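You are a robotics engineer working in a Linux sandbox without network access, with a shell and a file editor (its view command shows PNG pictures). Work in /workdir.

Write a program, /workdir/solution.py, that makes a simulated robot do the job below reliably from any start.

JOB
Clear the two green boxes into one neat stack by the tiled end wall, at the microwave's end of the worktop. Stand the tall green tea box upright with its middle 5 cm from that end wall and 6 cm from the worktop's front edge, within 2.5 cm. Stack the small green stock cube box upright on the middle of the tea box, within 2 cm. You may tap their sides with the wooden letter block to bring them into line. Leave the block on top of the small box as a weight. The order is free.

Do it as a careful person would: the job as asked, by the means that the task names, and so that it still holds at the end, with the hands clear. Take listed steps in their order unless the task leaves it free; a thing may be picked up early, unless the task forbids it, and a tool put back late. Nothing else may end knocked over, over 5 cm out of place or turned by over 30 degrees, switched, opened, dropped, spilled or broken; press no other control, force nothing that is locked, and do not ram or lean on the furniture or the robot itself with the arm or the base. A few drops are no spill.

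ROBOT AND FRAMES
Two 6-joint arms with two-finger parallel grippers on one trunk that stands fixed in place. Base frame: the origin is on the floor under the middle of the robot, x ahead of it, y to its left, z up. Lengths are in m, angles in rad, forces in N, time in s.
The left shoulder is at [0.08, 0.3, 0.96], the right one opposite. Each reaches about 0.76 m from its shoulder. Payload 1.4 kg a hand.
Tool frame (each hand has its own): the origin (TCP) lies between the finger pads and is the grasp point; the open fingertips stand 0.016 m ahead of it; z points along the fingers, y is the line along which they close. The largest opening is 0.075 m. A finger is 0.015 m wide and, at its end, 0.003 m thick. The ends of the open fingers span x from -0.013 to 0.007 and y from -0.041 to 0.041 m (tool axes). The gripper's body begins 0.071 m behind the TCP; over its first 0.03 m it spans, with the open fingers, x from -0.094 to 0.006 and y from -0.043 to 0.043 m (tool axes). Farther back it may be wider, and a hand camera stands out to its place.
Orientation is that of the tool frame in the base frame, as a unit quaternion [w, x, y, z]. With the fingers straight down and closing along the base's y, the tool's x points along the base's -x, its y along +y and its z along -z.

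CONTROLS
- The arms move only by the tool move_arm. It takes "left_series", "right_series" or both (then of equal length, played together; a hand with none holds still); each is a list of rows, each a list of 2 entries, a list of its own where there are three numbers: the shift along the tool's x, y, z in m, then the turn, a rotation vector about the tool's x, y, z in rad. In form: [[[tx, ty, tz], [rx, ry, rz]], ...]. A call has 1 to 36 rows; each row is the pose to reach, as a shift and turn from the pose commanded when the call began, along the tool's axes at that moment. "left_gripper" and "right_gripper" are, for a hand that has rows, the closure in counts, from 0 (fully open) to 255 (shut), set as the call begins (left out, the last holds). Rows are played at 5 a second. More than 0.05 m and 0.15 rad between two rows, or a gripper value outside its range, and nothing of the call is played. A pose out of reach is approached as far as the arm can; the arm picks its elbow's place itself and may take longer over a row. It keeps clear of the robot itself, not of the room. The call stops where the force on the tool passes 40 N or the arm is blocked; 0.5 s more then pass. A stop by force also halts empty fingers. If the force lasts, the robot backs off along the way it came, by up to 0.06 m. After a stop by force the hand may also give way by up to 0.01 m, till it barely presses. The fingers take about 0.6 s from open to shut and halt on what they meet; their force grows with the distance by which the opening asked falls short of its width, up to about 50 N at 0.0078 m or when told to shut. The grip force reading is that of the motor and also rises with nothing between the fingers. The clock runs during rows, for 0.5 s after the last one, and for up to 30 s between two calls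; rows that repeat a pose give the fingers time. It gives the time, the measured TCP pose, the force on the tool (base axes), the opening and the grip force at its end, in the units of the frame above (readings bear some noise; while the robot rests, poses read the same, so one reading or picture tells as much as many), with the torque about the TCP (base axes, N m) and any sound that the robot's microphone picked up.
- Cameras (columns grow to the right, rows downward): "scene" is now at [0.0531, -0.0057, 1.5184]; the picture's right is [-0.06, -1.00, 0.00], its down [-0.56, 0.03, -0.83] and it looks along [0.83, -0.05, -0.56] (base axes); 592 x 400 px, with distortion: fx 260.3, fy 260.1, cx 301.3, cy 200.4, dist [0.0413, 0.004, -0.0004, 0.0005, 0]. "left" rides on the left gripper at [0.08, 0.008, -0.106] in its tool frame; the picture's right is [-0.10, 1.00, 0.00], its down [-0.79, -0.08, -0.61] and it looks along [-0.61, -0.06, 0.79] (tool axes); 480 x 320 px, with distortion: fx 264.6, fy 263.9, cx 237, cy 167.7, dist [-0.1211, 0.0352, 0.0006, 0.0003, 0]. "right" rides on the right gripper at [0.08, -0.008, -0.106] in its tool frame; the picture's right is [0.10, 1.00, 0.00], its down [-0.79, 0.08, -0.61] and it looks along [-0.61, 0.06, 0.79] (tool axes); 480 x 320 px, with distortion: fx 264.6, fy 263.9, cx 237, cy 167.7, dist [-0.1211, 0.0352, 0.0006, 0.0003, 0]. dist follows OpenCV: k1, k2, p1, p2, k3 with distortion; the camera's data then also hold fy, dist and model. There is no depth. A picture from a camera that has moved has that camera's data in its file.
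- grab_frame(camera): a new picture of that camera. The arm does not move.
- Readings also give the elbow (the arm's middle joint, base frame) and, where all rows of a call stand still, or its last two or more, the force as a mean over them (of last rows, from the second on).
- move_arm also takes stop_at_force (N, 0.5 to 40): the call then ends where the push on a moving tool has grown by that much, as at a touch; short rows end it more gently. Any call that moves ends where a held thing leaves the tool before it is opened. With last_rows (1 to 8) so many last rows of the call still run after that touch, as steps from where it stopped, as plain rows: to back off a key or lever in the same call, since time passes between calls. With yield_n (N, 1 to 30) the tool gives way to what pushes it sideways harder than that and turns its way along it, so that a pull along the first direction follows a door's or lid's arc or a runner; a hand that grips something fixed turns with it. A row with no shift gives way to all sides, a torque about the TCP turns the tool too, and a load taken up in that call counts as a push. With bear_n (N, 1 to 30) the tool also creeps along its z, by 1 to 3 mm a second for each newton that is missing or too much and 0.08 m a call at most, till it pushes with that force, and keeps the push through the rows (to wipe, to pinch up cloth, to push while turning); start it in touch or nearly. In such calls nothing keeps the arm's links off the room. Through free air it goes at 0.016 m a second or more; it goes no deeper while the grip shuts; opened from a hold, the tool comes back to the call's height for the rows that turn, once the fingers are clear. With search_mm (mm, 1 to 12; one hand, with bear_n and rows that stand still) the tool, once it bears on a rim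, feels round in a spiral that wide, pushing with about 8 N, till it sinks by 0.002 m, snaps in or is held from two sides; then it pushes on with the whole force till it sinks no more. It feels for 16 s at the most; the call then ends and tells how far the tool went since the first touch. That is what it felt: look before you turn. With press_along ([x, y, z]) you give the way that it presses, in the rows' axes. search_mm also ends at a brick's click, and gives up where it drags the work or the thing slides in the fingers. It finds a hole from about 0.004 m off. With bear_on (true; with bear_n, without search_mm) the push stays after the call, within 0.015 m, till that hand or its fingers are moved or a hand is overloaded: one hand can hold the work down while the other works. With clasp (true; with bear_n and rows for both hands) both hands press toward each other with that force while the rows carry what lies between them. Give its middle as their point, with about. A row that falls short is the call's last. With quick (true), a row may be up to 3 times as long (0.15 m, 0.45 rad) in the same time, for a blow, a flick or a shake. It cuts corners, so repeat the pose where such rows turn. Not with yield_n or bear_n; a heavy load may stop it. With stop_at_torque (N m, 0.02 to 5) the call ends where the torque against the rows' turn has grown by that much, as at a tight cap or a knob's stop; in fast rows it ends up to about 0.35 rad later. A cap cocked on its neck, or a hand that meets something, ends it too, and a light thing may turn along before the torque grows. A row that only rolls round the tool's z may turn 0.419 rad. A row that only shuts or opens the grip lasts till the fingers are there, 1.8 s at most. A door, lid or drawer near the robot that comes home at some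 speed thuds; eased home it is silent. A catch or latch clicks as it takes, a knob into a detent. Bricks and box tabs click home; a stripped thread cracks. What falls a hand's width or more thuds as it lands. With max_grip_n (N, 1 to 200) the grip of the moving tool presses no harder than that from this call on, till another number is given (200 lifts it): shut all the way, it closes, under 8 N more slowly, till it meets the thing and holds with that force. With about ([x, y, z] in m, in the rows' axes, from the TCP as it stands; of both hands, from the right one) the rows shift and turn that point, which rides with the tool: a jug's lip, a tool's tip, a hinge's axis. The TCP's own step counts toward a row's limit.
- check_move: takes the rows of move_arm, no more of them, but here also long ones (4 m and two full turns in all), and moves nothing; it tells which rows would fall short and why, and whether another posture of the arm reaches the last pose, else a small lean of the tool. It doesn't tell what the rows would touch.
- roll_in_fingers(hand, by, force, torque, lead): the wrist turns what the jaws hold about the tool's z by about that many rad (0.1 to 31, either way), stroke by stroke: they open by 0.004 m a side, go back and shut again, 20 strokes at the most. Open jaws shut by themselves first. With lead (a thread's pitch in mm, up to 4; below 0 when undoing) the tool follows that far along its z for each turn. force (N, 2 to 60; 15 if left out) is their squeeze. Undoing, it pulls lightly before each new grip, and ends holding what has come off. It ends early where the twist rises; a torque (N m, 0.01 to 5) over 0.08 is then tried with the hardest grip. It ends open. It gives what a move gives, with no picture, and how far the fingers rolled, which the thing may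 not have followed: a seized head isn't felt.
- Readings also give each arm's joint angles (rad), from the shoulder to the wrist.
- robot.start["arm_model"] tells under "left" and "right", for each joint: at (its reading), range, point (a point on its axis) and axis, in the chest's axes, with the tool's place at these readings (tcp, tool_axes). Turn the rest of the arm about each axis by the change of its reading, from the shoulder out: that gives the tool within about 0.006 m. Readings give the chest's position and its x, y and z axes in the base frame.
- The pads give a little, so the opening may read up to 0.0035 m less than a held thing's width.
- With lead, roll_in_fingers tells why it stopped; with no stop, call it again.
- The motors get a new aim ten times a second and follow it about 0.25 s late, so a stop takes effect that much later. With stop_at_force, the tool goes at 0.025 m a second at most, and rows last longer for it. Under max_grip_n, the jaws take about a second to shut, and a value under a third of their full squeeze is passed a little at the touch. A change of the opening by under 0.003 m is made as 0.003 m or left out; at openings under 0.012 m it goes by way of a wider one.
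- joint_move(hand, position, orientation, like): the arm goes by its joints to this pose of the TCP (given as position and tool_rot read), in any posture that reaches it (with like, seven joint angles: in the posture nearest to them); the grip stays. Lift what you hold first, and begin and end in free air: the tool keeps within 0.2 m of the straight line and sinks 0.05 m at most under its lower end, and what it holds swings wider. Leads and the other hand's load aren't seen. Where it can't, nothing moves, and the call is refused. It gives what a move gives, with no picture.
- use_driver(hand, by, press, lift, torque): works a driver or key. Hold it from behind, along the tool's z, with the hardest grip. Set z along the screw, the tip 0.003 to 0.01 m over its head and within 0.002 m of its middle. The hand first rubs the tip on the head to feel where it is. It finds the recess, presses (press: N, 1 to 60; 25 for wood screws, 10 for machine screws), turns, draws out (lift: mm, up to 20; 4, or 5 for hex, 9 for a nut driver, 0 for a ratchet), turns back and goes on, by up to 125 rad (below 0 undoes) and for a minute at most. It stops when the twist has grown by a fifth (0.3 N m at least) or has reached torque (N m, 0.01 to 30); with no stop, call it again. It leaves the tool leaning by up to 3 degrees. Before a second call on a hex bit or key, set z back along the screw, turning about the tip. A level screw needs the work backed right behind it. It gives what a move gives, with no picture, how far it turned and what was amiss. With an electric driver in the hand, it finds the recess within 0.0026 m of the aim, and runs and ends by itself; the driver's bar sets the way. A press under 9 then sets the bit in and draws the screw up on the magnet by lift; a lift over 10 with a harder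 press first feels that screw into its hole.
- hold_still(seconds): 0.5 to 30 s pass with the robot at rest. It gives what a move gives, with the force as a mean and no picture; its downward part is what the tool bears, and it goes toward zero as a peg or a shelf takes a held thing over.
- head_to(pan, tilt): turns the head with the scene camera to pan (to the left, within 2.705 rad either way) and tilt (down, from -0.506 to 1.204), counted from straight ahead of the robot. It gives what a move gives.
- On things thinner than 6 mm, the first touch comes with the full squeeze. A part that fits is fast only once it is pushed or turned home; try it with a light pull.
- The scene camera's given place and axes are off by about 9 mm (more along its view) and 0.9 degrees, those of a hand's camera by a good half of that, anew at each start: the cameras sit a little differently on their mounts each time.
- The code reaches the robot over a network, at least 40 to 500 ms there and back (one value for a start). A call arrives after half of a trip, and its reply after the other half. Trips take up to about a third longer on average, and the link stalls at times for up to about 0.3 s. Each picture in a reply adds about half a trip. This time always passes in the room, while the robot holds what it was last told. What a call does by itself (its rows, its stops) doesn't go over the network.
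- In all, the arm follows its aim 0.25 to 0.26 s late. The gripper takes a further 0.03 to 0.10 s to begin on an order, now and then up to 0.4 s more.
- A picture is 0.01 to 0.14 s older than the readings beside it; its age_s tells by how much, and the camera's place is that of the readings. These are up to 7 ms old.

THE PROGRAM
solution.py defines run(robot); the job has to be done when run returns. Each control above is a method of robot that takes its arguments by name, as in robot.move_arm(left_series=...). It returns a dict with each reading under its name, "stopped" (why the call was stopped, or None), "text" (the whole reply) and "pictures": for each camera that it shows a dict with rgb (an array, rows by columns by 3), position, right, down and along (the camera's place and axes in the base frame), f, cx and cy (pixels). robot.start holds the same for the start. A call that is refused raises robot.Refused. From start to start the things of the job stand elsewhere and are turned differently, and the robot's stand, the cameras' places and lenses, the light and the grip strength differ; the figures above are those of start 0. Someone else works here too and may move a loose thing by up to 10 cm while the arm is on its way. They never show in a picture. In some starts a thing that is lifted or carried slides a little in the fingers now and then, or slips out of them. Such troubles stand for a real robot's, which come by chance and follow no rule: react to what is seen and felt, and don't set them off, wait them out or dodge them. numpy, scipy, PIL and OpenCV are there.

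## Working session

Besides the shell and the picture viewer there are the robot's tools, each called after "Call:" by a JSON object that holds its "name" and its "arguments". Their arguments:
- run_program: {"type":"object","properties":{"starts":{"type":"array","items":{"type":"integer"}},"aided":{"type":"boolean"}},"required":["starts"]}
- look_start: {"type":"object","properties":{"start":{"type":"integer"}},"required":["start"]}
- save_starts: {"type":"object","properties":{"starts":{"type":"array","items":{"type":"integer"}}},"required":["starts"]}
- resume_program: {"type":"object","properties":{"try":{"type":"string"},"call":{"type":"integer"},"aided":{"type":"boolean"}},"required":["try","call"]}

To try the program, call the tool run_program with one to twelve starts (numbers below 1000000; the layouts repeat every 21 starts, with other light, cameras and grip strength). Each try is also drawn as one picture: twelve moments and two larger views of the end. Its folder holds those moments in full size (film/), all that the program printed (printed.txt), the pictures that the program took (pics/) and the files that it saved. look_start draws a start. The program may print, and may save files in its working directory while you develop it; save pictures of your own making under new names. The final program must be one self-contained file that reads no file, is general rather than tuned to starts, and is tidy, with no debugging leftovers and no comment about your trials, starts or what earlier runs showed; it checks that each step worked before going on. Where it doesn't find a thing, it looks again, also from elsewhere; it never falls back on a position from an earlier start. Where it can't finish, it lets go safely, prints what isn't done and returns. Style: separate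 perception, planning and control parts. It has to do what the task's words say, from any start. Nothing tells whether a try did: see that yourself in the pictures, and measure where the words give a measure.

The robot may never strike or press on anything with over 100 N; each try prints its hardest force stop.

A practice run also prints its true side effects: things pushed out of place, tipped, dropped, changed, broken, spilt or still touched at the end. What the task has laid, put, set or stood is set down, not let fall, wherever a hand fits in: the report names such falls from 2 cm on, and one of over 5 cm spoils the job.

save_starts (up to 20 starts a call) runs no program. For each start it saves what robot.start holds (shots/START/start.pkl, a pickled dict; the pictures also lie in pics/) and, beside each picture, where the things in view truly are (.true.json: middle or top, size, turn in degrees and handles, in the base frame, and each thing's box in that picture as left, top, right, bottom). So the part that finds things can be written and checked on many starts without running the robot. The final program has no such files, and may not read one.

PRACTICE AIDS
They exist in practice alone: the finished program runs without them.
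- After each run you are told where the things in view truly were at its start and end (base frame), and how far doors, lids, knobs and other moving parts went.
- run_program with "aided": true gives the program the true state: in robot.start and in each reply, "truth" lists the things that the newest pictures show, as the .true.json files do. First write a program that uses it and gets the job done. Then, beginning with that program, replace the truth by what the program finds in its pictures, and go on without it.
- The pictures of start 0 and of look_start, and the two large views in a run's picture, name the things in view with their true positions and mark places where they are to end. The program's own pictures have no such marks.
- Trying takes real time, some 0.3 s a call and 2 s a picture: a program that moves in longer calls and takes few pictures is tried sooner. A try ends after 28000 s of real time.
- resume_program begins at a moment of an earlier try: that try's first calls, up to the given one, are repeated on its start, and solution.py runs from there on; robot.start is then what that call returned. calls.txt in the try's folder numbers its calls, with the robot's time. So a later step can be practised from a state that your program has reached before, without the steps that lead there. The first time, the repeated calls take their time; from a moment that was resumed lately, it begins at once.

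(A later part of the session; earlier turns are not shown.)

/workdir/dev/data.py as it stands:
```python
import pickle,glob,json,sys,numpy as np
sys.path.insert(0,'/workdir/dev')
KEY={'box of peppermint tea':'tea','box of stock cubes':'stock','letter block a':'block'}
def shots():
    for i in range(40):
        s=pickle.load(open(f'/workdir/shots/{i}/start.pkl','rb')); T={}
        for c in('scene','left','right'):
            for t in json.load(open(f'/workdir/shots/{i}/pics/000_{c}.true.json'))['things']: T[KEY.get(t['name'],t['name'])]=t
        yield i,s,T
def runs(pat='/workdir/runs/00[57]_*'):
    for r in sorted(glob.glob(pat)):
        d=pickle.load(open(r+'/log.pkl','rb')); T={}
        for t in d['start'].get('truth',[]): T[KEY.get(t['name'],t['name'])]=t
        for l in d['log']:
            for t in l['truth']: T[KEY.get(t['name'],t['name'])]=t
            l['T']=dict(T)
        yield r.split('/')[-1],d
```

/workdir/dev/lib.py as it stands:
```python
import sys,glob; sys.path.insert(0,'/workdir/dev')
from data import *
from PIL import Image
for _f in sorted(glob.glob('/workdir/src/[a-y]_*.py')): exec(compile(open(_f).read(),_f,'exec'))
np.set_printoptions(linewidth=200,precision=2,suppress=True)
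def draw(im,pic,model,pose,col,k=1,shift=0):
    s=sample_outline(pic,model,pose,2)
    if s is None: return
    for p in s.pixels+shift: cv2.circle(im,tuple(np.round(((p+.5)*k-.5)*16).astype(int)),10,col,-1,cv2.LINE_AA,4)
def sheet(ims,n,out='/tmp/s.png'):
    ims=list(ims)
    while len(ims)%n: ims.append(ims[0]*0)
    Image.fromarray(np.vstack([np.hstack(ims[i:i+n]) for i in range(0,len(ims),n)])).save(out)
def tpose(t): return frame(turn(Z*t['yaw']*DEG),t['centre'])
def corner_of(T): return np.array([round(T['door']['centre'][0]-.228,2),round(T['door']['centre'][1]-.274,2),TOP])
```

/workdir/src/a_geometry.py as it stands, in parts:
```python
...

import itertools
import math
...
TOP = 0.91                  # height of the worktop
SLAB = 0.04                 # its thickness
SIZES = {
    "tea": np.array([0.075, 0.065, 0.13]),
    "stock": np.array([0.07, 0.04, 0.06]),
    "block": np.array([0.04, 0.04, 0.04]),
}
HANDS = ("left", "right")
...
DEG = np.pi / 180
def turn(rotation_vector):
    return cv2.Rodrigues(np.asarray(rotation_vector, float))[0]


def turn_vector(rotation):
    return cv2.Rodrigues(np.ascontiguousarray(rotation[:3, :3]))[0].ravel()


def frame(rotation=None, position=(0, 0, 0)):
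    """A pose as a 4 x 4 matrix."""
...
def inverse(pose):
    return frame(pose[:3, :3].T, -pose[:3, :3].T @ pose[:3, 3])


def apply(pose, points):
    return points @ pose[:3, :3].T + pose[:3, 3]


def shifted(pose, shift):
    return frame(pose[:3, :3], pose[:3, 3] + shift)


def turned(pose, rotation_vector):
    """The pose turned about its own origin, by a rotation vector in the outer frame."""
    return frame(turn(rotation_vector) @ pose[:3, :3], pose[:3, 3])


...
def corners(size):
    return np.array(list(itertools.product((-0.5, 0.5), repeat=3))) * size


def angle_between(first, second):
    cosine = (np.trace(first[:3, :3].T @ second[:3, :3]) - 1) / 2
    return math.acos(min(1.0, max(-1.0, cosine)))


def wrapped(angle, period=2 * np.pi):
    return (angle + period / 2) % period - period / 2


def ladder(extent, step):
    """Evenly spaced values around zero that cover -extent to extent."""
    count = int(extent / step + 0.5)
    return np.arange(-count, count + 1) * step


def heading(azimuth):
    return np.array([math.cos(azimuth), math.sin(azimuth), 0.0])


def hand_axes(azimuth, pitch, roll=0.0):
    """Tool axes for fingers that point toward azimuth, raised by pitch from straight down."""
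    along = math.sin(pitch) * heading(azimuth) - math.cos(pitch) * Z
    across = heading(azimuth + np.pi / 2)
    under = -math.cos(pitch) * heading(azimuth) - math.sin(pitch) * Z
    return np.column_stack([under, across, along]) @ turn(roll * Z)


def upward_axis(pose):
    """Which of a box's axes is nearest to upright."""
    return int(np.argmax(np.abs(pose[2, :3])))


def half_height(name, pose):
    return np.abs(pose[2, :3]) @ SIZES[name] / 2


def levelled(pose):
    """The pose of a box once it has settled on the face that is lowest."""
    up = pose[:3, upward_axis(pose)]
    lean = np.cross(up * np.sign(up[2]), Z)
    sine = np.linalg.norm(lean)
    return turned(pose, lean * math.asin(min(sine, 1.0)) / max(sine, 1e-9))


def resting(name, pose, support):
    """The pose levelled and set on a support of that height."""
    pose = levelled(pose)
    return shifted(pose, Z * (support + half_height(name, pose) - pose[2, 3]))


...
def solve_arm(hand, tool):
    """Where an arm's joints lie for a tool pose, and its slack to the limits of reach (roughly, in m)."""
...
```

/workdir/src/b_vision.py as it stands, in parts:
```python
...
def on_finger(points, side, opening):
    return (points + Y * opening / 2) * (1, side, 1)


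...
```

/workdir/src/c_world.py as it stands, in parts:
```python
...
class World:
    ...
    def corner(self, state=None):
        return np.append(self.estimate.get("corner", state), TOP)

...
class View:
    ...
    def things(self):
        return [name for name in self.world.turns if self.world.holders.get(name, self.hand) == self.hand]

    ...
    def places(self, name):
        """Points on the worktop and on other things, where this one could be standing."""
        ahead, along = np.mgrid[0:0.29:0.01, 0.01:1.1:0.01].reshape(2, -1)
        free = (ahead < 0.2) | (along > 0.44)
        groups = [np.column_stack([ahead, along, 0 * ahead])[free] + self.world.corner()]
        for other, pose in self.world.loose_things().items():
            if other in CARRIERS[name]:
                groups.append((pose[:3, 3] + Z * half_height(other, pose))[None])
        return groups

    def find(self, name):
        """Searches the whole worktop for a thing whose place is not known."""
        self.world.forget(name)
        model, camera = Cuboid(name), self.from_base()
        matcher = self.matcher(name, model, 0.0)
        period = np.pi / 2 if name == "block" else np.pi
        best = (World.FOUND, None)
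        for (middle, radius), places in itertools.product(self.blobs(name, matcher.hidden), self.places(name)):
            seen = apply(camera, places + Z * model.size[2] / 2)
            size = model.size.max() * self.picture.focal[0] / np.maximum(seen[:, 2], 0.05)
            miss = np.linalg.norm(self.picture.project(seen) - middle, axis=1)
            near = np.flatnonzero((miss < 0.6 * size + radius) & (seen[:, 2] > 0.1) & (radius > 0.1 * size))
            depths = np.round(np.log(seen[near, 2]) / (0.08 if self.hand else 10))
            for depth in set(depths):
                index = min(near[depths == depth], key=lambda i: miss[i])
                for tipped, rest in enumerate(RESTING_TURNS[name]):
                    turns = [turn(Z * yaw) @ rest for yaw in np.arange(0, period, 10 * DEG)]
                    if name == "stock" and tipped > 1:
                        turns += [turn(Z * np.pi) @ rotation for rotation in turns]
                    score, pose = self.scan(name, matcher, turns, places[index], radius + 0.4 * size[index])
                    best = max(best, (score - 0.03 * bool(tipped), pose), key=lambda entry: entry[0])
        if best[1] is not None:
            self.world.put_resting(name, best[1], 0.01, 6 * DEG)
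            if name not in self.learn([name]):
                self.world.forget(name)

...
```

```bash
cd /workdir; python - <<'E'
s=open('/workdir/src/a_geometry.py').read()
s=s.replace("SLAB = 0.04                 # its thickness","SLAB = 0.038                # height of its front face")
open('/workdir/src/a_geometry.py','w').write(s)
s=open('/workdir/src/c_world.py').read()
s=s.replace('''                    best = max(best, (score - 0.03 * bool(tipped), pose), key=lambda entry: entry[0])
''','''                    if np.linalg.norm((places - pose[:3, 3])[:, :2], axis=1).min() < 0.035:
                        best = max(best, (score - 0.03 * bool(tipped), pose), key=lambda entry: entry[0])
''').replace("np.mgrid[0:0.29:0.01,","np.mgrid[0:0.26:0.01,")
open('/workdir/src/c_world.py','w').write(s)
E
cat > src/d_plan.py <<'E'
# =====================================================================================
# Planning: what to do next, and along which poses
# =====================================================================================

GOAL = np.array([0.06, 0.05])       # the tea box's middle, from the front edge and from the end wall
AIM = np.array([0.062, 0.057])      # a little farther out, to leave room for the fingers
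STACK_AZIMUTH = -15 * DEG
TOLERANCES = {"tea": 0.018, "stock": 0.011, "block": 0.009}
STANDS_ON = {"stock": "tea", "block": "stock"}
LANE, BACK_ROW = 0.055, 0.16        # distances from the front edge: to carry along, and to put aside
CARRY_HEIGHT = 0.016
FULL_OPENING = 0.075
REST = {hand: frame(hand_axes(-side * 12 * DEG, 45 * DEG), (0.31, side * 0.33, 0.96))
        for hand, side in (("left", 1), ("right", -1))}

# Boxes in the corner's frame: low corner, high corner, distance to keep.
FURNITURE = (
    ((0, -0.1, -0.9), (0.7, 1.5, 0), 0.008),               # worktop and cupboards
    ((-0.06, 0.7, -0.9), (0.7, 1.5, -0.04), 0.01),         # washing machine
    ((0, -0.4, -0.9), (0.7, 0, 1.0), 0.005),               # end wall
    ((-0.5, -0.4, -0.9), (0.1, -0.12, 1.0), 0.01),         # back door and its handle
    ((0.205, 0, 0), (0.7, 0.44, 0.5), 0.005),              # microwave
    ((0.168, 0.128, 0.04), (0.22, 0.16, 0.23), 0.005),     # its handle
    ((0.28, 0, 0), (0.7, 1.5, 0.5), 0.01),                 # what stands along the back
)

Spot = namedtuple("Spot", "position support azimuth")
Transfer = namedtuple("Transfer", "name hand grip opening release route merit")
Push = namedtuple("Push", "name hand path merit")


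def between(first, second, share):
    rotation = first[:3, :3] @ turn(share * turn_vector(first[:3, :3].T @ second[:3, :3]))
    return frame(rotation, first[:3, 3] + share * (second[:3, 3] - first[:3, 3]))


def steps_along(poses, shift, angle):
    """The poses after the first, with as many in between as keeps every step this small."""
    steps = []
    for first, second in zip(poses, poses[1:]):
        count = max(np.linalg.norm(second[:3, 3] - first[:3, 3]) / shift, angle_between(first, second) / angle)
        count = max(1, math.ceil(count))
        steps += [between(first, second, step / count) for step in range(1, count + 1)]
    return steps


def balls_along(start, end, count, radius):
    return np.column_stack([np.linspace(start, end, count), np.full(count, radius)])


@functools.lru_cache(maxsize=None)
def hand_balls(opening):
    """The hand as balls (x, y, z, radius) in the tool's frame; the fingers come first."""
    finger = [np.linspace(tip, root, 8) for tip, root in (
        ((0.007, 0, 0.016), (0.007, 0.003, -0.058)), ((0.007, 0.003, 0.016), (0.007, 0.026, -0.058)),
        ((-0.001, 0.003, 0.016), (-0.04, 0.026, -0.06)), ((-0.008, 0, 0.016), (-0.088, 0.003, -0.062)),
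        ((-0.008, 0.003, 0.016), (-0.088, 0.026, -0.062)))]
    fingers = np.vstack([on_finger(np.vstack(finger), side, opening) for side in (-1, 1)])
    body = [balls_along((x, -0.035, -0.075), (x, 0.035, -0.075), 5, 0.017) for x in (-0.008, -0.032, -0.056, -0.08)]
    wrist = balls_along((-0.044, 0, -0.105), (-0.044, 0, -0.18), 4, 0.042)
    stick = balls_along((0, 0, -0.117), (0.075, 0, -0.118), 5, 0.009)
    camera = balls_along((0.088, -0.012, -0.117), (0.088, 0.012, -0.117), 3, 0.015)
    return np.vstack([np.column_stack([fingers, np.zeros(len(fingers))]), *body, wrist, stick, camera])


@functools.lru_cache(maxsize=None)
def surface_points(name):
    size = SIZES[name]
    grid = np.array(list(itertools.product(*(np.linspace(-0.5, 0.5, math.ceil(s / 0.02) + 1) for s in size))))
    return grid[np.abs(grid).max(axis=1) > 0.49] * size


class Room:
    """Furniture and things as they stand, to test poses against."""

    SPARE_REACH = 0.012

    def __init__(self, corner, things, snug=None):
        self.corner, self.things = corner, things
        boxes = [(frame(None, corner + (np.add(low, high)) / 2), np.subtract(high, low), margin)
                 for low, high, margin in FURNITURE]
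        boxes += [(pose, SIZES[name], 0.0 if name == snug else 0.008) for name, pose in things.items()]
        self.frames = np.array([inverse(pose) for pose, _, _ in boxes])
        self.halves = np.array([size / 2 for _, size, _ in boxes])[:, None]
        self.margins = np.array([margin for _, _, margin in boxes])

    def without(self, *names):
        return Room(self.corner, {name: pose for name, pose in self.things.items() if name not in names})

    def with_thing(self, name, pose):
        """The room with a thing at this pose, and the fingers allowed to come close to it."""
        return Room(self.corner, {**self.things, name: pose}, name)

    def from_corner(self, name):
        return (self.things[name][:3, 3] - self.corner)[:2]

    def spot(self, ahead, along, azimuth):
        return Spot(self.corner[:2] + (ahead, along), TOP, azimuth)

    def gaps(self, points, radii=0.0):
        """For each box, the least distance of these balls from it."""
        beyond = np.abs(points @ self.frames[:, :3, :3].transpose(0, 2, 1) + self.frames[:, None, :3, 3]) - self.halves
        distances = np.linalg.norm(np.maximum(beyond, 0), axis=2) + np.minimum(beyond.max(axis=2), 0)
        return (distances - radii).min(axis=1)

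    def slack(self, hand, tool, opening):
        """Room to spare for an arm at this pose; below zero it is out of reach or too near something."""
        reach = solve_arm(hand, tool).slack - self.SPARE_REACH
        if reach < -0.01:
            return reach
        balls = hand_balls(round(opening, 3))
        return min(reach, (self.gaps(apply(tool, balls[:, :3]), balls[:, 3]) - self.margins).min())

    def path_slack(self, hand, tools, opening):
        least = self.slack(hand, tools[-1], opening)
        for tool in [tools[0]] + steps_along(tools, 0.015, 8 * DEG):
            if least < -0.01:
                break
            least = min(least, self.slack(hand, tool, opening))
        return least

    def load_slack(self, name, route):
        """Room to spare for a carried thing, from all but the worktop."""
        return min((self.gaps(apply(pose, surface_points(name))) - self.margins)[1:].min()
                   for pose in [route[0]] + steps_along(route, 0.015, 8 * DEG))


def azimuth_of(tool):
    """Which way a level pair of fingers faces."""
    return math.atan2(-tool[0, 1], tool[1, 1])


def pitch_of(tool):
    return math.atan2(tool[:3, 2] @ heading(azimuth_of(tool)), -tool[2, 2])


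def box_azimuth(pose):
    return wrapped(math.atan2(pose[1, 0], pose[0, 0]), np.pi)


def grips(name, pose, pitches):
    """Tool poses for taking a standing thing, each with the width between the fingers."""
    size, up = SIZES[name], upward_axis(pose)
    for across, along in itertools.permutations(axis for axis in range(3) if axis != up):
        if size[across] > 0.066:
            continue
        for way in (-1, 1):
            azimuth = math.atan2(way * pose[1, along], way * pose[0, along])
            if abs(azimuth) < 100 * DEG:
                point = (pose[:3, 3] - heading(azimuth) * 0.3 * (size[along] - 0.04)
                         + Z * (size[up] / 2 - min(0.03, 0.28 * size[up])))
                for pitch in pitches:
                    yield frame(hand_axes(azimuth, pitch), point), size[across]


def way_in(name, pose, tool):
    """From where to look at a thing, where the fingertips are just short of it, and the tool pose itself."""
    azimuth = azimuth_of(tool)
    forward = heading(azimuth)
    near_side = (apply(pose, corners(SIZES[name])) @ forward).min()
    entry = shifted(tool, forward * (near_side - tool[:3, 3] @ forward - 0.028) + 0.014 * Z)
    view = frame(hand_axes(azimuth, min(pitch_of(tool), 55 * DEG)), entry[:3, 3] - 0.055 * forward + 0.025 * Z)
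    return [view, entry, tool]


def way_out(name, pose, tool):
    return way_in(name, pose, tool)[::-1]


def routes(room, name, start, end):
    """Ways to carry a thing, the best first: low over the worktop, rising only where it has to."""
    first, last = shifted(start, CARRY_HEIGHT * Z), shifted(end, CARRY_HEIGHT * Z)

    def at(like, x, y, z):
        return frame(like[:3, :3], (x, y, z))

    lane, (x0, y0, z0), (x1, y1, z1) = room.corner[0] + LANE, first[:3, 3], last[:3, 3]
    low, high = min(z0, z1), max(z0, z1)
    if high - low < 0.03:
        yield [first, last, end]
        yield [first, at(last, lane, y0, z0), at(last, lane, y1, z1), last, end]
        yield [first, at(between(first, last, 0.5), lane, y0, z0), last, end]
        yield [first, at(last, x0, y1, z1), last, end]
    elif z1 > z0:
        for ahead in (0.035, 0.02, 0.0):
            beside = at(last, x1 + ahead, y1 + 0.125, low)
            rise = [beside, shifted(beside, (high - low) * Z), last, end]
            yield [first] + rise
            yield [first, at(last, lane, y0, z0)] + rise
    else:
        beside = at(first, x0, y0 + 0.125, high)
        yield [first, beside, shifted(beside, (low - high) * Z), last, end]
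    if name != "tea":
        over = max(high, TOP + 0.06 + CARRY_HEIGHT + half_height(name, start))
        yield [first, at(first, x0, y0, over), at(last, x1, y1, over), last, end]


def plan_transfer(room, name, spots, leeway=0.0):
    """The best way to move a thing to the first of these spots that allows any, or None."""
    start, others = room.things[name], room.without(name)
    around = others.with_thing(name, start)
    pitches = np.arange(50, 90, 5) * DEG if name == "tea" else np.arange(44, 72, 2) * DEG
    liked = 70 * DEG if name == "tea" else 50 * DEG
    takes = []
    for hand, (tool, width) in itertools.product(HANDS, grips(name, start, pitches)):
        for opening in sorted({FULL_OPENING, min(width + 0.02, FULL_OPENING)}, reverse=True):
            slack = around.path_slack(hand, way_in(name, start, tool), opening)
            if slack >= -leeway:
                takes.append((hand, tool, width, opening, slack))
                break
    for spot in spots:
        plans = [finish_transfer(others, name, start, spot, take, leeway) for take in takes]
        plans = [plan._replace(merit=min(plan.merit, 0.004) - 0.004 * abs(pitch_of(start @ plan.grip) - liked)
                               + 0.002 * (plan.hand == "right")) for plan in plans if plan]
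        if plans:
            return max(plans, key=lambda plan: plan.merit)
    return None


def finish_transfer(others, name, start, spot, take, leeway):
    hand, tool, width, opening, slack = take
    grip = inverse(start) @ tool
    end = turned(start, Z * (spot.azimuth - azimuth_of(tool)))
    end[:3, 3] = (*spot.position, spot.support + half_height(name, end))
    after = others.with_thing(name, end)
    exits = [(after.path_slack(hand, way_out(name, end, end @ grip), release), release)
             for release in (min(width + spare, FULL_OPENING) for spare in (0.024, 0.014))]
    exit_slack, release = max(exits, key=lambda entry: min(entry[0], 0.004))
    if exit_slack < -leeway:
        return None
    for route in routes(others, name, start, end):
        load_slack = others.load_slack(name, route[:-1])
        if load_slack >= -leeway:
            carry_slack = others.path_slack(hand, [pose @ grip for pose in route], width)
            if carry_slack >= -leeway:
                return Transfer(name, hand, grip, opening, release, route, min(slack, exit_slack, carry_slack))
    return None


def plan_relay(room, name, spot, leeway):
    """A move to the spot, or else to a stop from where one more grip gets the thing there."""
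    direct = plan_transfer(room, name, [spot], leeway)
    if direct:
        return direct
    middle = -room.corner[1]
    here = middle if name == "tea" else min(room.from_corner(name)[1], middle)
    for along in sorted(np.arange(0.19, 0.66, 0.04), key=lambda along: abs(along - here)):
        first = plan_transfer(room, name, [room.spot(LANE + 0.015, along, 0.0)], leeway)
        if first and plan_transfer(room.without(name).with_thing(name, first.route[-1]), name, [spot], leeway):
            return first
    return None


def plan_aside(room, name, leeway):
    """A move of a small thing to the back of the worktop, out of the tea box's way."""
    liked = {"stock": 0.25, "block": 0.37}[name]
    alongs = [along for along in sorted(np.arange(0.22, 0.6, 0.03), key=lambda along: abs(along - liked))
              if all(np.linalg.norm(room.from_corner(other) - (BACK_ROW, along)) > (0.15 if other == "tea" else 0.1)
                     for other in room.things if other != name)]
    return plan_transfer(room, name, [room.spot(ahead, along, 0.0)
                                      for along in alongs for ahead in (BACK_ROW, BACK_ROW - 0.012)], leeway)


def pushed_poses(name, pose, point, inward, angle):
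    """How a box slides and turns by angle while a fingertip pushes square on one of its sides."""
    footprint = np.delete(SIZES[name], upward_axis(pose))
    grip_radius = 0.38 * footprint.mean()
    poses = [pose]
    while angle_between(pose, poses[-1]) < angle:
        arm, step = poses[-1][:3, :3] @ point * (1, 1, 0), 0.008 * poses[-1][:3, :3] @ inward
        spin = np.cross(arm, step) / (grip_radius ** 2 + arm @ arm)
        poses.append(shifted(turned(poses[-1], spin), step - np.cross(spin, arm)))
    return poses


def plan_push(room, name, leeway):
    """A push low down near a corner that turns a box until a hand can take it."""
    start, size, others = room.things[name], SIZES[name], room.without(name)
    up, axes, plans = upward_axis(start), np.eye(3), []
    low = start[:3, :3].T @ Z * (min(0.028, size[up] / 2) - size[up] / 2)
    for face, along in itertools.permutations(axis for axis in range(3) if axis != up):
        for side, end, angle in itertools.product((-1, 1), (-1, 1), np.arange(20, 75, 10) * DEG):
            point = side * axes[face] * size[face] / 2 + end * axes[along] * (size[along] / 2 - 0.012) + low
            poses = pushed_poses(name, start, point, -side * axes[face], angle)
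            ahead = poses[-1][0, 3] - room.corner[0]
            if ahead < 0.05 or others.load_slack(name, poses) < -leeway:
                continue
            ease = take_ease(others, name, poses[-1])
            if ease > 0:
                tips = [frame(pose[:3, :3], apply(pose, point + side * axes[face] * 0.008)) for pose in poses]
                plan = best_pusher(others, name, poses, tips, start[:3, :3] @ axes[face] * -side, leeway)
                if plan:
                    plans.append(plan._replace(merit=plan.merit + 0.3 * min(ease, 0.03) - 0.004 * angle))
    return max(plans, key=lambda plan: plan.merit, default=None)


def take_ease(others, name, pose):
    """How much reach is to spare for the best grip on a thing, if it has one that is free."""
    around = others.with_thing(name, pose)
    return max((solve_arm(hand, tool).slack - Room.SPARE_REACH
                for hand, (tool, _) in itertools.product(HANDS, grips(name, pose, np.arange(45, 80, 5) * DEG))
                if around.slack(hand, tool, FULL_OPENING) > 0), default=-1.0)


PUSHING_TIP = np.array([-0.001, 0, 0.009])


def best_pusher(others, name, poses, tips, inward, leeway):
    """The hand and its attitude that can follow these fingertip places with the most room."""
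    facing, best = math.atan2(inward[1], inward[0]), None
    rooms = [others.with_thing(name, pose) for pose in (poses[0], poses[-1])]
    beyond_tips = hand_balls(0.0)[hand_balls(0.0)[:, 2] < -0.01]
    for hand, swing, pitch, roll in itertools.product(HANDS, ladder(60, 20), (45, 55, 65, 75), ladder(90, 45)):
        axes = hand_axes(facing + swing * DEG, pitch * DEG, roll * DEG)
        tools = [frame(axes, tip[:3, 3] - axes @ PUSHING_TIP) for tip in tips]
        slack = min(solve_arm(hand, tool).slack - Room.SPARE_REACH for tool in (tools[0], tools[-1]))
        for room, tool in zip(rooms, (tools[0], tools[-1])):
            if slack >= -leeway:
                slack = min(slack, room.gaps(apply(tool, beyond_tips[:, :3]), beyond_tips[:, 3]).min() - 0.008)
        merit = min(slack, 0.008) - 0.002 * abs(roll * DEG)
        if slack < -leeway or (best and merit <= best.merit):
            continue
        ready = shifted(tools[0], -0.02 * inward)
        view = shifted(ready, -0.02 * inward - 0.07 * heading(facing + swing * DEG) + 0.04 * Z)
        away = shifted(tools[-1], -0.03 * inward - 0.02 * heading(facing + swing * DEG) + 0.01 * Z)
        path = [view, ready, *tools, away, shifted(away, -0.05 * heading(facing + swing * DEG) + 0.03 * Z)]
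        if min(others.path_slack(hand, path, 0.0), rooms[0].path_slack(hand, path[:2], 0.0),
               rooms[1].path_slack(hand, path[-2:], 0.0)) >= -leeway:
            best = Push(name, hand, [inverse(poses[0]) @ tool for tool in path], merit)
    return best


def plan_transit(room, hand, start, end, opening):
    """Poses that take an empty hand from start to end, around whatever is in the way."""
    def drawn_back(tool, lift):
        return shifted(tool, X * min(0.0, room.corner[0] - 0.09 - tool[0, 3]) + Z * lift)

    paths = [[start, end]]
    for lift in (0.0, 0.05, 0.12):
        paths.append([start, drawn_back(start, lift), drawn_back(end, lift), end])
        paths.append([start, shifted(start, Z * (lift + 0.04)), shifted(end, Z * (lift + 0.04)), end])
    ends = min(room.slack(hand, start, opening), room.slack(hand, end, opening), 0.02)
    return max(paths, key=lambda path: min(room.path_slack(hand, path, opening), ends - 0.002))[1:]


def stands_on(room, name, other):
    if name not in room.things or other not in room.things:
        return False
    upper, lower = room.things[name], room.things[other]
    gap = upper[:3, 3] - lower[:3, 3] - Z * (half_height(name, upper) + half_height(other, lower))
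    return abs(gap[2]) < 0.01 and np.linalg.norm(gap[:2]) < 0.05


def is_upright(room, name):
    return name == "block" or room.things[name][2, 2] > 0.9


def is_in_place(room, name):
    if name not in room.things or not is_upright(room, name):
        return False
    if name == "tea":
        return np.linalg.norm(room.from_corner(name) - GOAL) < TOLERANCES[name]
    below = STANDS_ON[name]
    return (stands_on(room, name, below)
            and np.linalg.norm(room.from_corner(name) - room.from_corner(below)) < TOLERANCES[name])


def unfinished(room):
    """The things that are not where they belong, from the bottom of the stack up."""
    return list(itertools.dropwhile(lambda name: is_in_place(room, name), SIZES))


def final_spot(room, name):
    if name == "tea":
        return room.spot(*AIM, STACK_AZIMUTH)
    below = room.things[STANDS_ON[name]]
    azimuth = np.clip(box_azimuth(below), STACK_AZIMUTH - 20 * DEG, STACK_AZIMUTH + 10 * DEG)
    return Spot(below[:2, 3], below[2, 3] + half_height(STANDS_ON[name], below), azimuth)


def blocks_lane(room, name):
    """Whether a small thing stands where the tea box has to pass."""
    points = apply(room.things[name], corners(SIZES[name])) - room.corner
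    return points[:, 1].min() < room.from_corner("tea")[1] + 0.05 and (
        points[:, 0].min() < LANE + 0.06 or points[:, 1].min() < 0.1 and points[:, 0].min() < 0.125)


def next_step(room, name):
    """The next move toward getting this thing into place, or None if there is none."""
    small = [other for other in ("block", "stock") if other != name and other in room.things
             and other in unfinished(room)]
    on_top = [other for other in small if any(stands_on(room, other, below) for below in (name, *small))]
    in_lane = [other for other in small[::-1] if name == "tea" and blocks_lane(room, other)]
    for leeway in (0.0, 0.004, 0.008):
        for other in on_top[:1] or in_lane:
            plan = plan_aside(room, other, leeway)
            if plan:
                return plan
        if on_top or not is_upright(room, name):
            continue
        plan = plan_relay(room, name, final_spot(room, name), leeway)
        if not plan and not in_lane:
            plan = plan_push(room, name, leeway)
        if plan:
            return plan
    return None


E
sed -i 's/^import itertools/import functools\nimport itertools/' src/a_geometry.py
cat > dev/t_plan.py <<'E'
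from lib import *
import time
def simulate(corner,things,verbose=True):
    out=[]; t0=time.time()
    for k in range(14):
        room=Room(corner,dict(things)); todo=unfinished(room)
        if not todo: return True,out,time.time()-t0
        p=next_step(room,todo[0])
        if p is None: return False,out+['STUCK '+todo[0]],time.time()-t0
        P=things[p.name]
        if isinstance(p,Push):
            a,b=P@p.path[2],P@p.path[-3]; tip=apply(inverse(P),apply(a,PUSHING_TIP)); up=upward_axis(P)
            rel=abs(tip)/(SIZES[p.name]/2); rel[up]=0; f=int(np.argmax(rel)); n=-np.sign(tip[f])*np.eye(3)[f]
            best=min((pushed_poses(p.name,P,tip+n*.008,n,an*DEG) for an in range(20,75,10)),key=lambda q:abs(len(q)-(len(p.path)-4)))
            things[p.name]=best[-1]; z=a[:3,2]
            out.append('PUSH %s %s az%.0f p%.0f yz%.1f turn%.0f d%s m%.0f'%(p.name,p.hand[0],math.atan2(z[1],z[0])/DEG,math.acos(-z[2])/DEG,a[2,1],turn_vector(best[-1]@inverse(P))[2]/DEG,((best[-1]-P)[:2,3]*100).round(),p.merit*1e3))
        else:
            t=P@p.grip; things[p.name]=levelled(p.route[-1]); things[p.name]=resting(p.name,things[p.name],p.route[-1][2,3]-half_height(p.name,p.route[-1]))
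            out.append('%s %s az%.0f p%.0f>%s r%d m%.0f'%(p.name[:2],p.hand[0],azimuth_of(t)/DEG,pitch_of(t)/DEG,((p.route[-1][:2,3]-corner[:2])*100).round().astype(int),len(p.route),p.merit*1e3))
    return False,out+['LOOP'],time.time()-t0
def layouts():
    L={}
    for i,s,T in shots(): L.setdefault(i%21,{}).update(T)
    return L
if __name__=='__main__':
    for i,T in layouts().items():
        th={n:tpose(T[n]) for n in SIZES if n in T}
        if 'stock' not in th: th['stock']=frame(None,corner_of(T)+[.06,.15,.03])
        ok,out,t=simulate(corner_of(T),th); print(i,ok,'%.0fs'%t,' | '.join(out),flush=True)
E
cd dev; python t_plan.py
```

```text
0 True 3s st r az0 p50>[16 25] r3 m6 | bl r az37 p50>[16 37] r3 m6 | PUSH tea l az-30 p55 yz-0.8 turn-44 d[ 3. -5.] m11 | te r az36 p80>[6 6] r5 m5 | st r az0 p58>[6 6] r5 m5 | bl r az-0 p50>[ 7 35] r3 m6 | bl r az-0 p62>[6 6] r5 m5
1 True 1s st r az0 p50>[16 25] r3 m6 | bl r az-29 p50>[16 37] r3 m6 | te r az5 p80>[6 6] r5 m5 | st r az0 p58>[6 6] r5 m5 | bl r az-0 p50>[ 7 35] r3 m6 | bl r az-0 p62>[6 6] r5 m5
2 True 1s st r az-0 p50>[16 25] r3 m6 | bl r az-27 p50>[16 37] r3 m6 | te r az-0 p80>[6 6] r5 m5 | st r az-0 p58>[6 6] r5 m5 | bl r az-0 p54>[6 6] r5 m2
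3 True 1s st r az0 p50>[16 25] r3 m6 | bl r az9 p50>[16 37] r3 m6 | te r az9 p80>[6 6] r5 m5 | st r az0 p58>[6 6] r5 m5 | bl r az-0 p54>[6 6] r5 m2
4 True 2s st r az0 p50>[16 25] r3 m6 | bl r az-17 p50>[16 37] r3 m6 | te l az-5 p70>[ 7 55] r3 m4 | te r az-0 p80>[6 6] r3 m5 | st r az0 p58>[6 6] r5 m5 | bl r az-0 p50>[ 7 35] r3 m6 | bl r az-0 p62>[6 6] r5 m5
5 True 3s st r az0 p50>[16 25] r3 m6 | bl r az16 p50>[16 37] r3 m6 | PUSH tea l az8 p65 yz0.9 turn34 d[3. 3.] m11 | te l az-48 p70>[ 7 55] r3 m4 | te r az0 p80>[6 6] r3 m5 | st r az0 p58>[6 6] r5 m5 | bl r az0 p50>[ 7 35] r3 m6 | bl r az0 p62>[6 6] r5 m5
6 True 2s st r az0 p50>[16 25] r3 m6 | bl r az40 p50>[16 37] r3 m6 | PUSH tea l az-25 p65 yz-0.6 turn22 d[ 2. -4.] m13 | te l az-63 p70>[ 7 47] r3 m4 | te r az-0 p80>[6 6] r3 m5 | st r az0 p58>[6 6] r5 m5 | bl r az-0 p54>[6 6] r5 m2
7 True 5s st r az0 p50>[16 25] r3 m6 | bl r az2 p50>[16 37] r3 m6 | PUSH tea l az4 p65 yz0.6 turn24 d[2. 2.] m14 | PUSH tea l az-22 p65 yz-0.6 turn22 d[ 4. -2.] m13 | te l az-40 p70>[ 7 55] r3 m4 | te r az-0 p80>[6 6] r3 m5 | st r az0 p58>[6 6] r5 m5 | bl r az-0 p50>[ 7 35] r3 m6 | bl r az-0 p62>[6 6] r5 m5
8 True 5s st r az0 p50>[16 25] r3 m6 | bl r az9 p54>[16 37] r3 m2 | PUSH tea l az-1 p75 yz0.0 turn24 d[3. 2.] m16 | PUSH tea l az-27 p65 yz-0.6 turn22 d[ 3. -3.] m14 | te l az-45 p70>[ 7 55] r3 m4 | te r az0 p80>[6 6] r3 m5 | st r az0 p58>[6 6] r5 m5 | bl r az-0 p50>[ 7 35] r3 m6 | bl r az-0 p62>[6 6] r5 m5
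9 True 1s st r az0 p50>[16 25] r3 m6 | bl r az26 p50>[16 37] r3 m6 | te l az0 p70>[ 7 55] r3 m4 | te r az0 p80>[6 6] r3 m5 | st r az0 p58>[6 6] r5 m5 | bl r az-0 p54>[6 6] r5 m2
10 True 1s st r az0 p50>[16 25] r3 m4 | bl r az38 p50>[16 37] r3 m6 | te l az-10 p70>[ 7 55] r3 m4 | te r az-0 p80>[6 6] r3 m5 | st r az0 p58>[6 6] r5 m5 | bl r az-0 p50>[ 7 35] r3 m6 | bl r az-0 p62>[6 6] r5 m5
11 True 1s st r az0 p50>[16 25] r3 m6 | bl r az33 p50>[16 37] r3 m6 | te l az-10 p70>[ 7 55] r3 m4 | te r az0 p80>[6 6] r3 m5 | st r az0 p58>[6 6] r5 m5 | bl r az-0 p50>[ 7 35] r3 m6 | bl r az-0 p62>[6 6] r5 m5
12 True 4s st r az0 p50>[16 25] r5 m6 | bl r az16 p50>[16 37] r3 m6 | PUSH tea r az23 p55 yz-0.8 turn24 d[3. 2.] m12 | PUSH tea l az-43 p55 yz-0.8 turn22 d[ 4. -2.] m12 | te l az-41 p70>[ 7 55] r3 m4 | te r az-0 p80>[6 6] r3 m5 | st r az0 p58>[6 6] r5 m5 | bl r az0 p54>[6 6] r5 m2
13 True 3s st r az0 p50>[16 25] r3 m6 | bl r az25 p50>[16 37] r3 m6 | PUSH tea l az-63 p55 yz-0.8 turn22 d[ 3. -3.] m12 | te l az-61 p70>[ 7 55] r3 m4 | te r az-0 p80>[6 6] r3 m5 | st r az0 p58>[6 6] r5 m5 | bl r az-0 p54>[6 6] r5 m2
14 True 3s st r az-0 p50>[16 25] r3 m6 | bl r az15 p50>[16 37] r3 m6 | PUSH tea l az0 p65 yz0.9 turn44 d[4. 4.] m9 | te l az-46 p70>[ 7 55] r3 m4 | te r az-0 p80>[6 6] r3 m5 | st r az-0 p58>[6 6] r5 m5 | bl r az-0 p50>[ 7 35] r3 m6 | bl r az-0 p62>[6 6] r5 m5
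15 True 3s st r az0 p50>[16 25] r3 m6 | bl r az50 p50>[16 37] r3 m6 | PUSH tea l az-23 p55 yz-0.8 turn-34 d[ 3. -3.] m12 | te r az53 p80>[6 6] r5 m5 | st r az0 p58>[6 6] r5 m5 | bl r az0 p50>[ 7 35] r3 m6 | bl r az0 p62>[6 6] r5 m5
16 True 4s bl r az-27 p50>[16 37] r3 m6 | PUSH tea l az10 p55 yz0.8 turn24 d[2. 2.] m12 | PUSH tea l az-36 p55 yz-0.8 turn22 d[ 4. -2.] m12 | te l az-34 p70>[ 7 55] r3 m4 | te r az0 p80>[6 6] r3 m5 | st r az0 p58>[6 6] r5 m5 | bl r az-0 p50>[ 7 35] r3 m6 | bl r az-0 p62>[6 6] r5 m5
17 True 3s st r az0 p50>[16 22] r3 m6 | bl r az-23 p50>[16 37] r3 m6 | PUSH tea l az-29 p65 yz-0.9 turn-63 d[ 4. -7.] m5 | te r az18 p80>[6 6] r5 m5 | st r az0 p58>[6 6] r5 m5 | bl r az-0 p50>[ 7 35] r3 m6 | bl r az-0 p62>[6 6] r5 m5
18 True 1s st r az0 p50>[16 25] r3 m6 | bl r az2 p50>[16 37] r3 m5 | te r az8 p80>[6 6] r5 m5 | st r az0 p58>[6 6] r5 m5 | bl r az-0 p54>[6 6] r5 m2
19 True 5s st r az0 p50>[16 25] r3 m6 | bl r az51 p50>[16 37] r3 m6 | PUSH tea l az4 p75 yz0.0 turn24 d[2. 2.] m15 | PUSH tea l az-22 p65 yz-0.6 turn22 d[ 4. -2.] m14 | te l az-40 p70>[ 7 55] r3 m4 | te r az0 p80>[6 6] r3 m5 | st r az0 p58>[6 6] r5 m5 | bl r az-0 p50>[ 7 35] r3 m6 | bl r az-0 p62>[6 6] r5 m5
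20 True 1s st r az-0 p50>[16 25] r3 m6 | bl r az35 p50>[16 37] r3 m6 | te l az-2 p70>[ 7 55] r3 m4 | te r az0 p80>[6 6] r3 m5 | st r az-0 p58>[6 6] r5 m5 | bl r az-0 p50>[ 7 35] r3 m6 | bl r az-0 p62>[6 6] r5 m5
```

```bash
cd /workdir; ls -la . src dev runs; wc -l src/*
```

```text
.:
total 44
drwxr-xr-x  8 agent agent 4096 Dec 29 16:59 .
drwxr-xr-x 22 root  root  4096 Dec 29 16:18 ..
drwxr-xr-x  2 agent agent 4096 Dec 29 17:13 dev
drwxr-xr-x  2 agent agent 4096 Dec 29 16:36 pics
drwxr-xr-x 16 agent agent 4096 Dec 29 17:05 runs
drwxr-xr-x 42 agent agent 4096 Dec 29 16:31 shots
-rw-r--r--  1 agent agent 2891 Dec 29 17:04 solution.py
drwxr-xr-x  2 agent agent 4096 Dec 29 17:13 src
drwxr-xr-x  3 agent agent 4096 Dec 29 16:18 start0
-rw-r--r--  1 agent agent  582 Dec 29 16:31 tab.py

dev:
total 64
drwxr-xr-x 2 agent agent 4096 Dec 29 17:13 .
drwxr-xr-x 8 agent agent 4096 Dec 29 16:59 ..
-rw-r--r-- 1 agent agent 2020 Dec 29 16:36 base.py
-rw-r--r-- 1 agent agent  982 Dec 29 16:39 cam.py
-rw-r--r-- 1 agent agent  826 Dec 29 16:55 data.py
-rw-r--r-- 1 agent agent 1231 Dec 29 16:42 hand.py
-rw-r--r-- 1 agent agent 3224 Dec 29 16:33 kin.py
-rw-r--r-- 1 agent agent  840 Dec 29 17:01 lib.py
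-rw-r--r-- 1 agent agent 3244 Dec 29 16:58 outline.py
-rw-r--r-- 1 agent agent  881 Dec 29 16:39 sheet.py
-rw-r--r-- 1 agent agent 3112 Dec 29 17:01 t_arm.py
-rw-r--r-- 1 agent agent 3025 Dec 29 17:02 t_bias.py
-rw-r--r-- 1 agent agent 1582 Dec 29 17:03 t_model.py
-rw-r--r-- 1 agent agent 1618 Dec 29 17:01 t_mount.py
-rw-r--r-- 1 agent agent 1822 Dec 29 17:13 t_plan.py
-rw-r--r-- 1 agent agent 1185 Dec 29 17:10 t_survey.py

runs:
total 64
drwxr-xr-x 16 agent agent 4096 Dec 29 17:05 .
drwxr-xr-x  8 agent agent 4096 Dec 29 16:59 ..
drwxr-xr-x  3 agent agent 4096 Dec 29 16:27 002_start1
drwxr-xr-x  4 agent agent 4096 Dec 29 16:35 004_start0
drwxr-xr-x  4 agent agent 4096 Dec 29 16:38 005_start0
drwxr-xr-x  4 agent agent 4096 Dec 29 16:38 005_start8
drwxr-xr-x  4 agent agent 4096 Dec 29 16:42 006_start37
drwxr-xr-x  4 agent agent 4096 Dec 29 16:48 007_start0
drwxr-xr-x  4 agent agent 4096 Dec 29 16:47 007_start13
drwxr-xr-x  4 agent agent 4096 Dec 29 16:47 007_start2
drwxr-xr-x  4 agent agent 4096 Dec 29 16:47 007_start3
drwxr-xr-x  4 agent agent 4096 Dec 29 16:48 007_start5
drwxr-xr-x  4 agent agent 4096 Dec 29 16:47 007_start6
drwxr-xr-x  4 agent agent 4096 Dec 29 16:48 007_start7
drwxr-xr-x  4 agent agent 4096 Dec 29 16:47 007_start9
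drwxr-xr-x  4 agent agent 4096 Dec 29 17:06 008_start0

src:
total 72
drwxr-xr-x 2 agent agent  4096 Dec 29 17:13 .
drwxr-xr-x 8 agent agent  4096 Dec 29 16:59 ..
-rw-r--r-- 1 agent agent  5433 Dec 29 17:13 a_geometry.py
-rw-r--r-- 1 agent agent 18364 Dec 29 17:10 b_vision.py
-rw-r--r-- 1 agent agent 15311 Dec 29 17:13 c_world.py
-rw-r--r-- 1 agent agent 20192 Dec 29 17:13 d_plan.py
  154 src/a_geometry.py
  378 src/b_vision.py
  297 src/c_world.py
  408 src/d_plan.py
 1237 total
```

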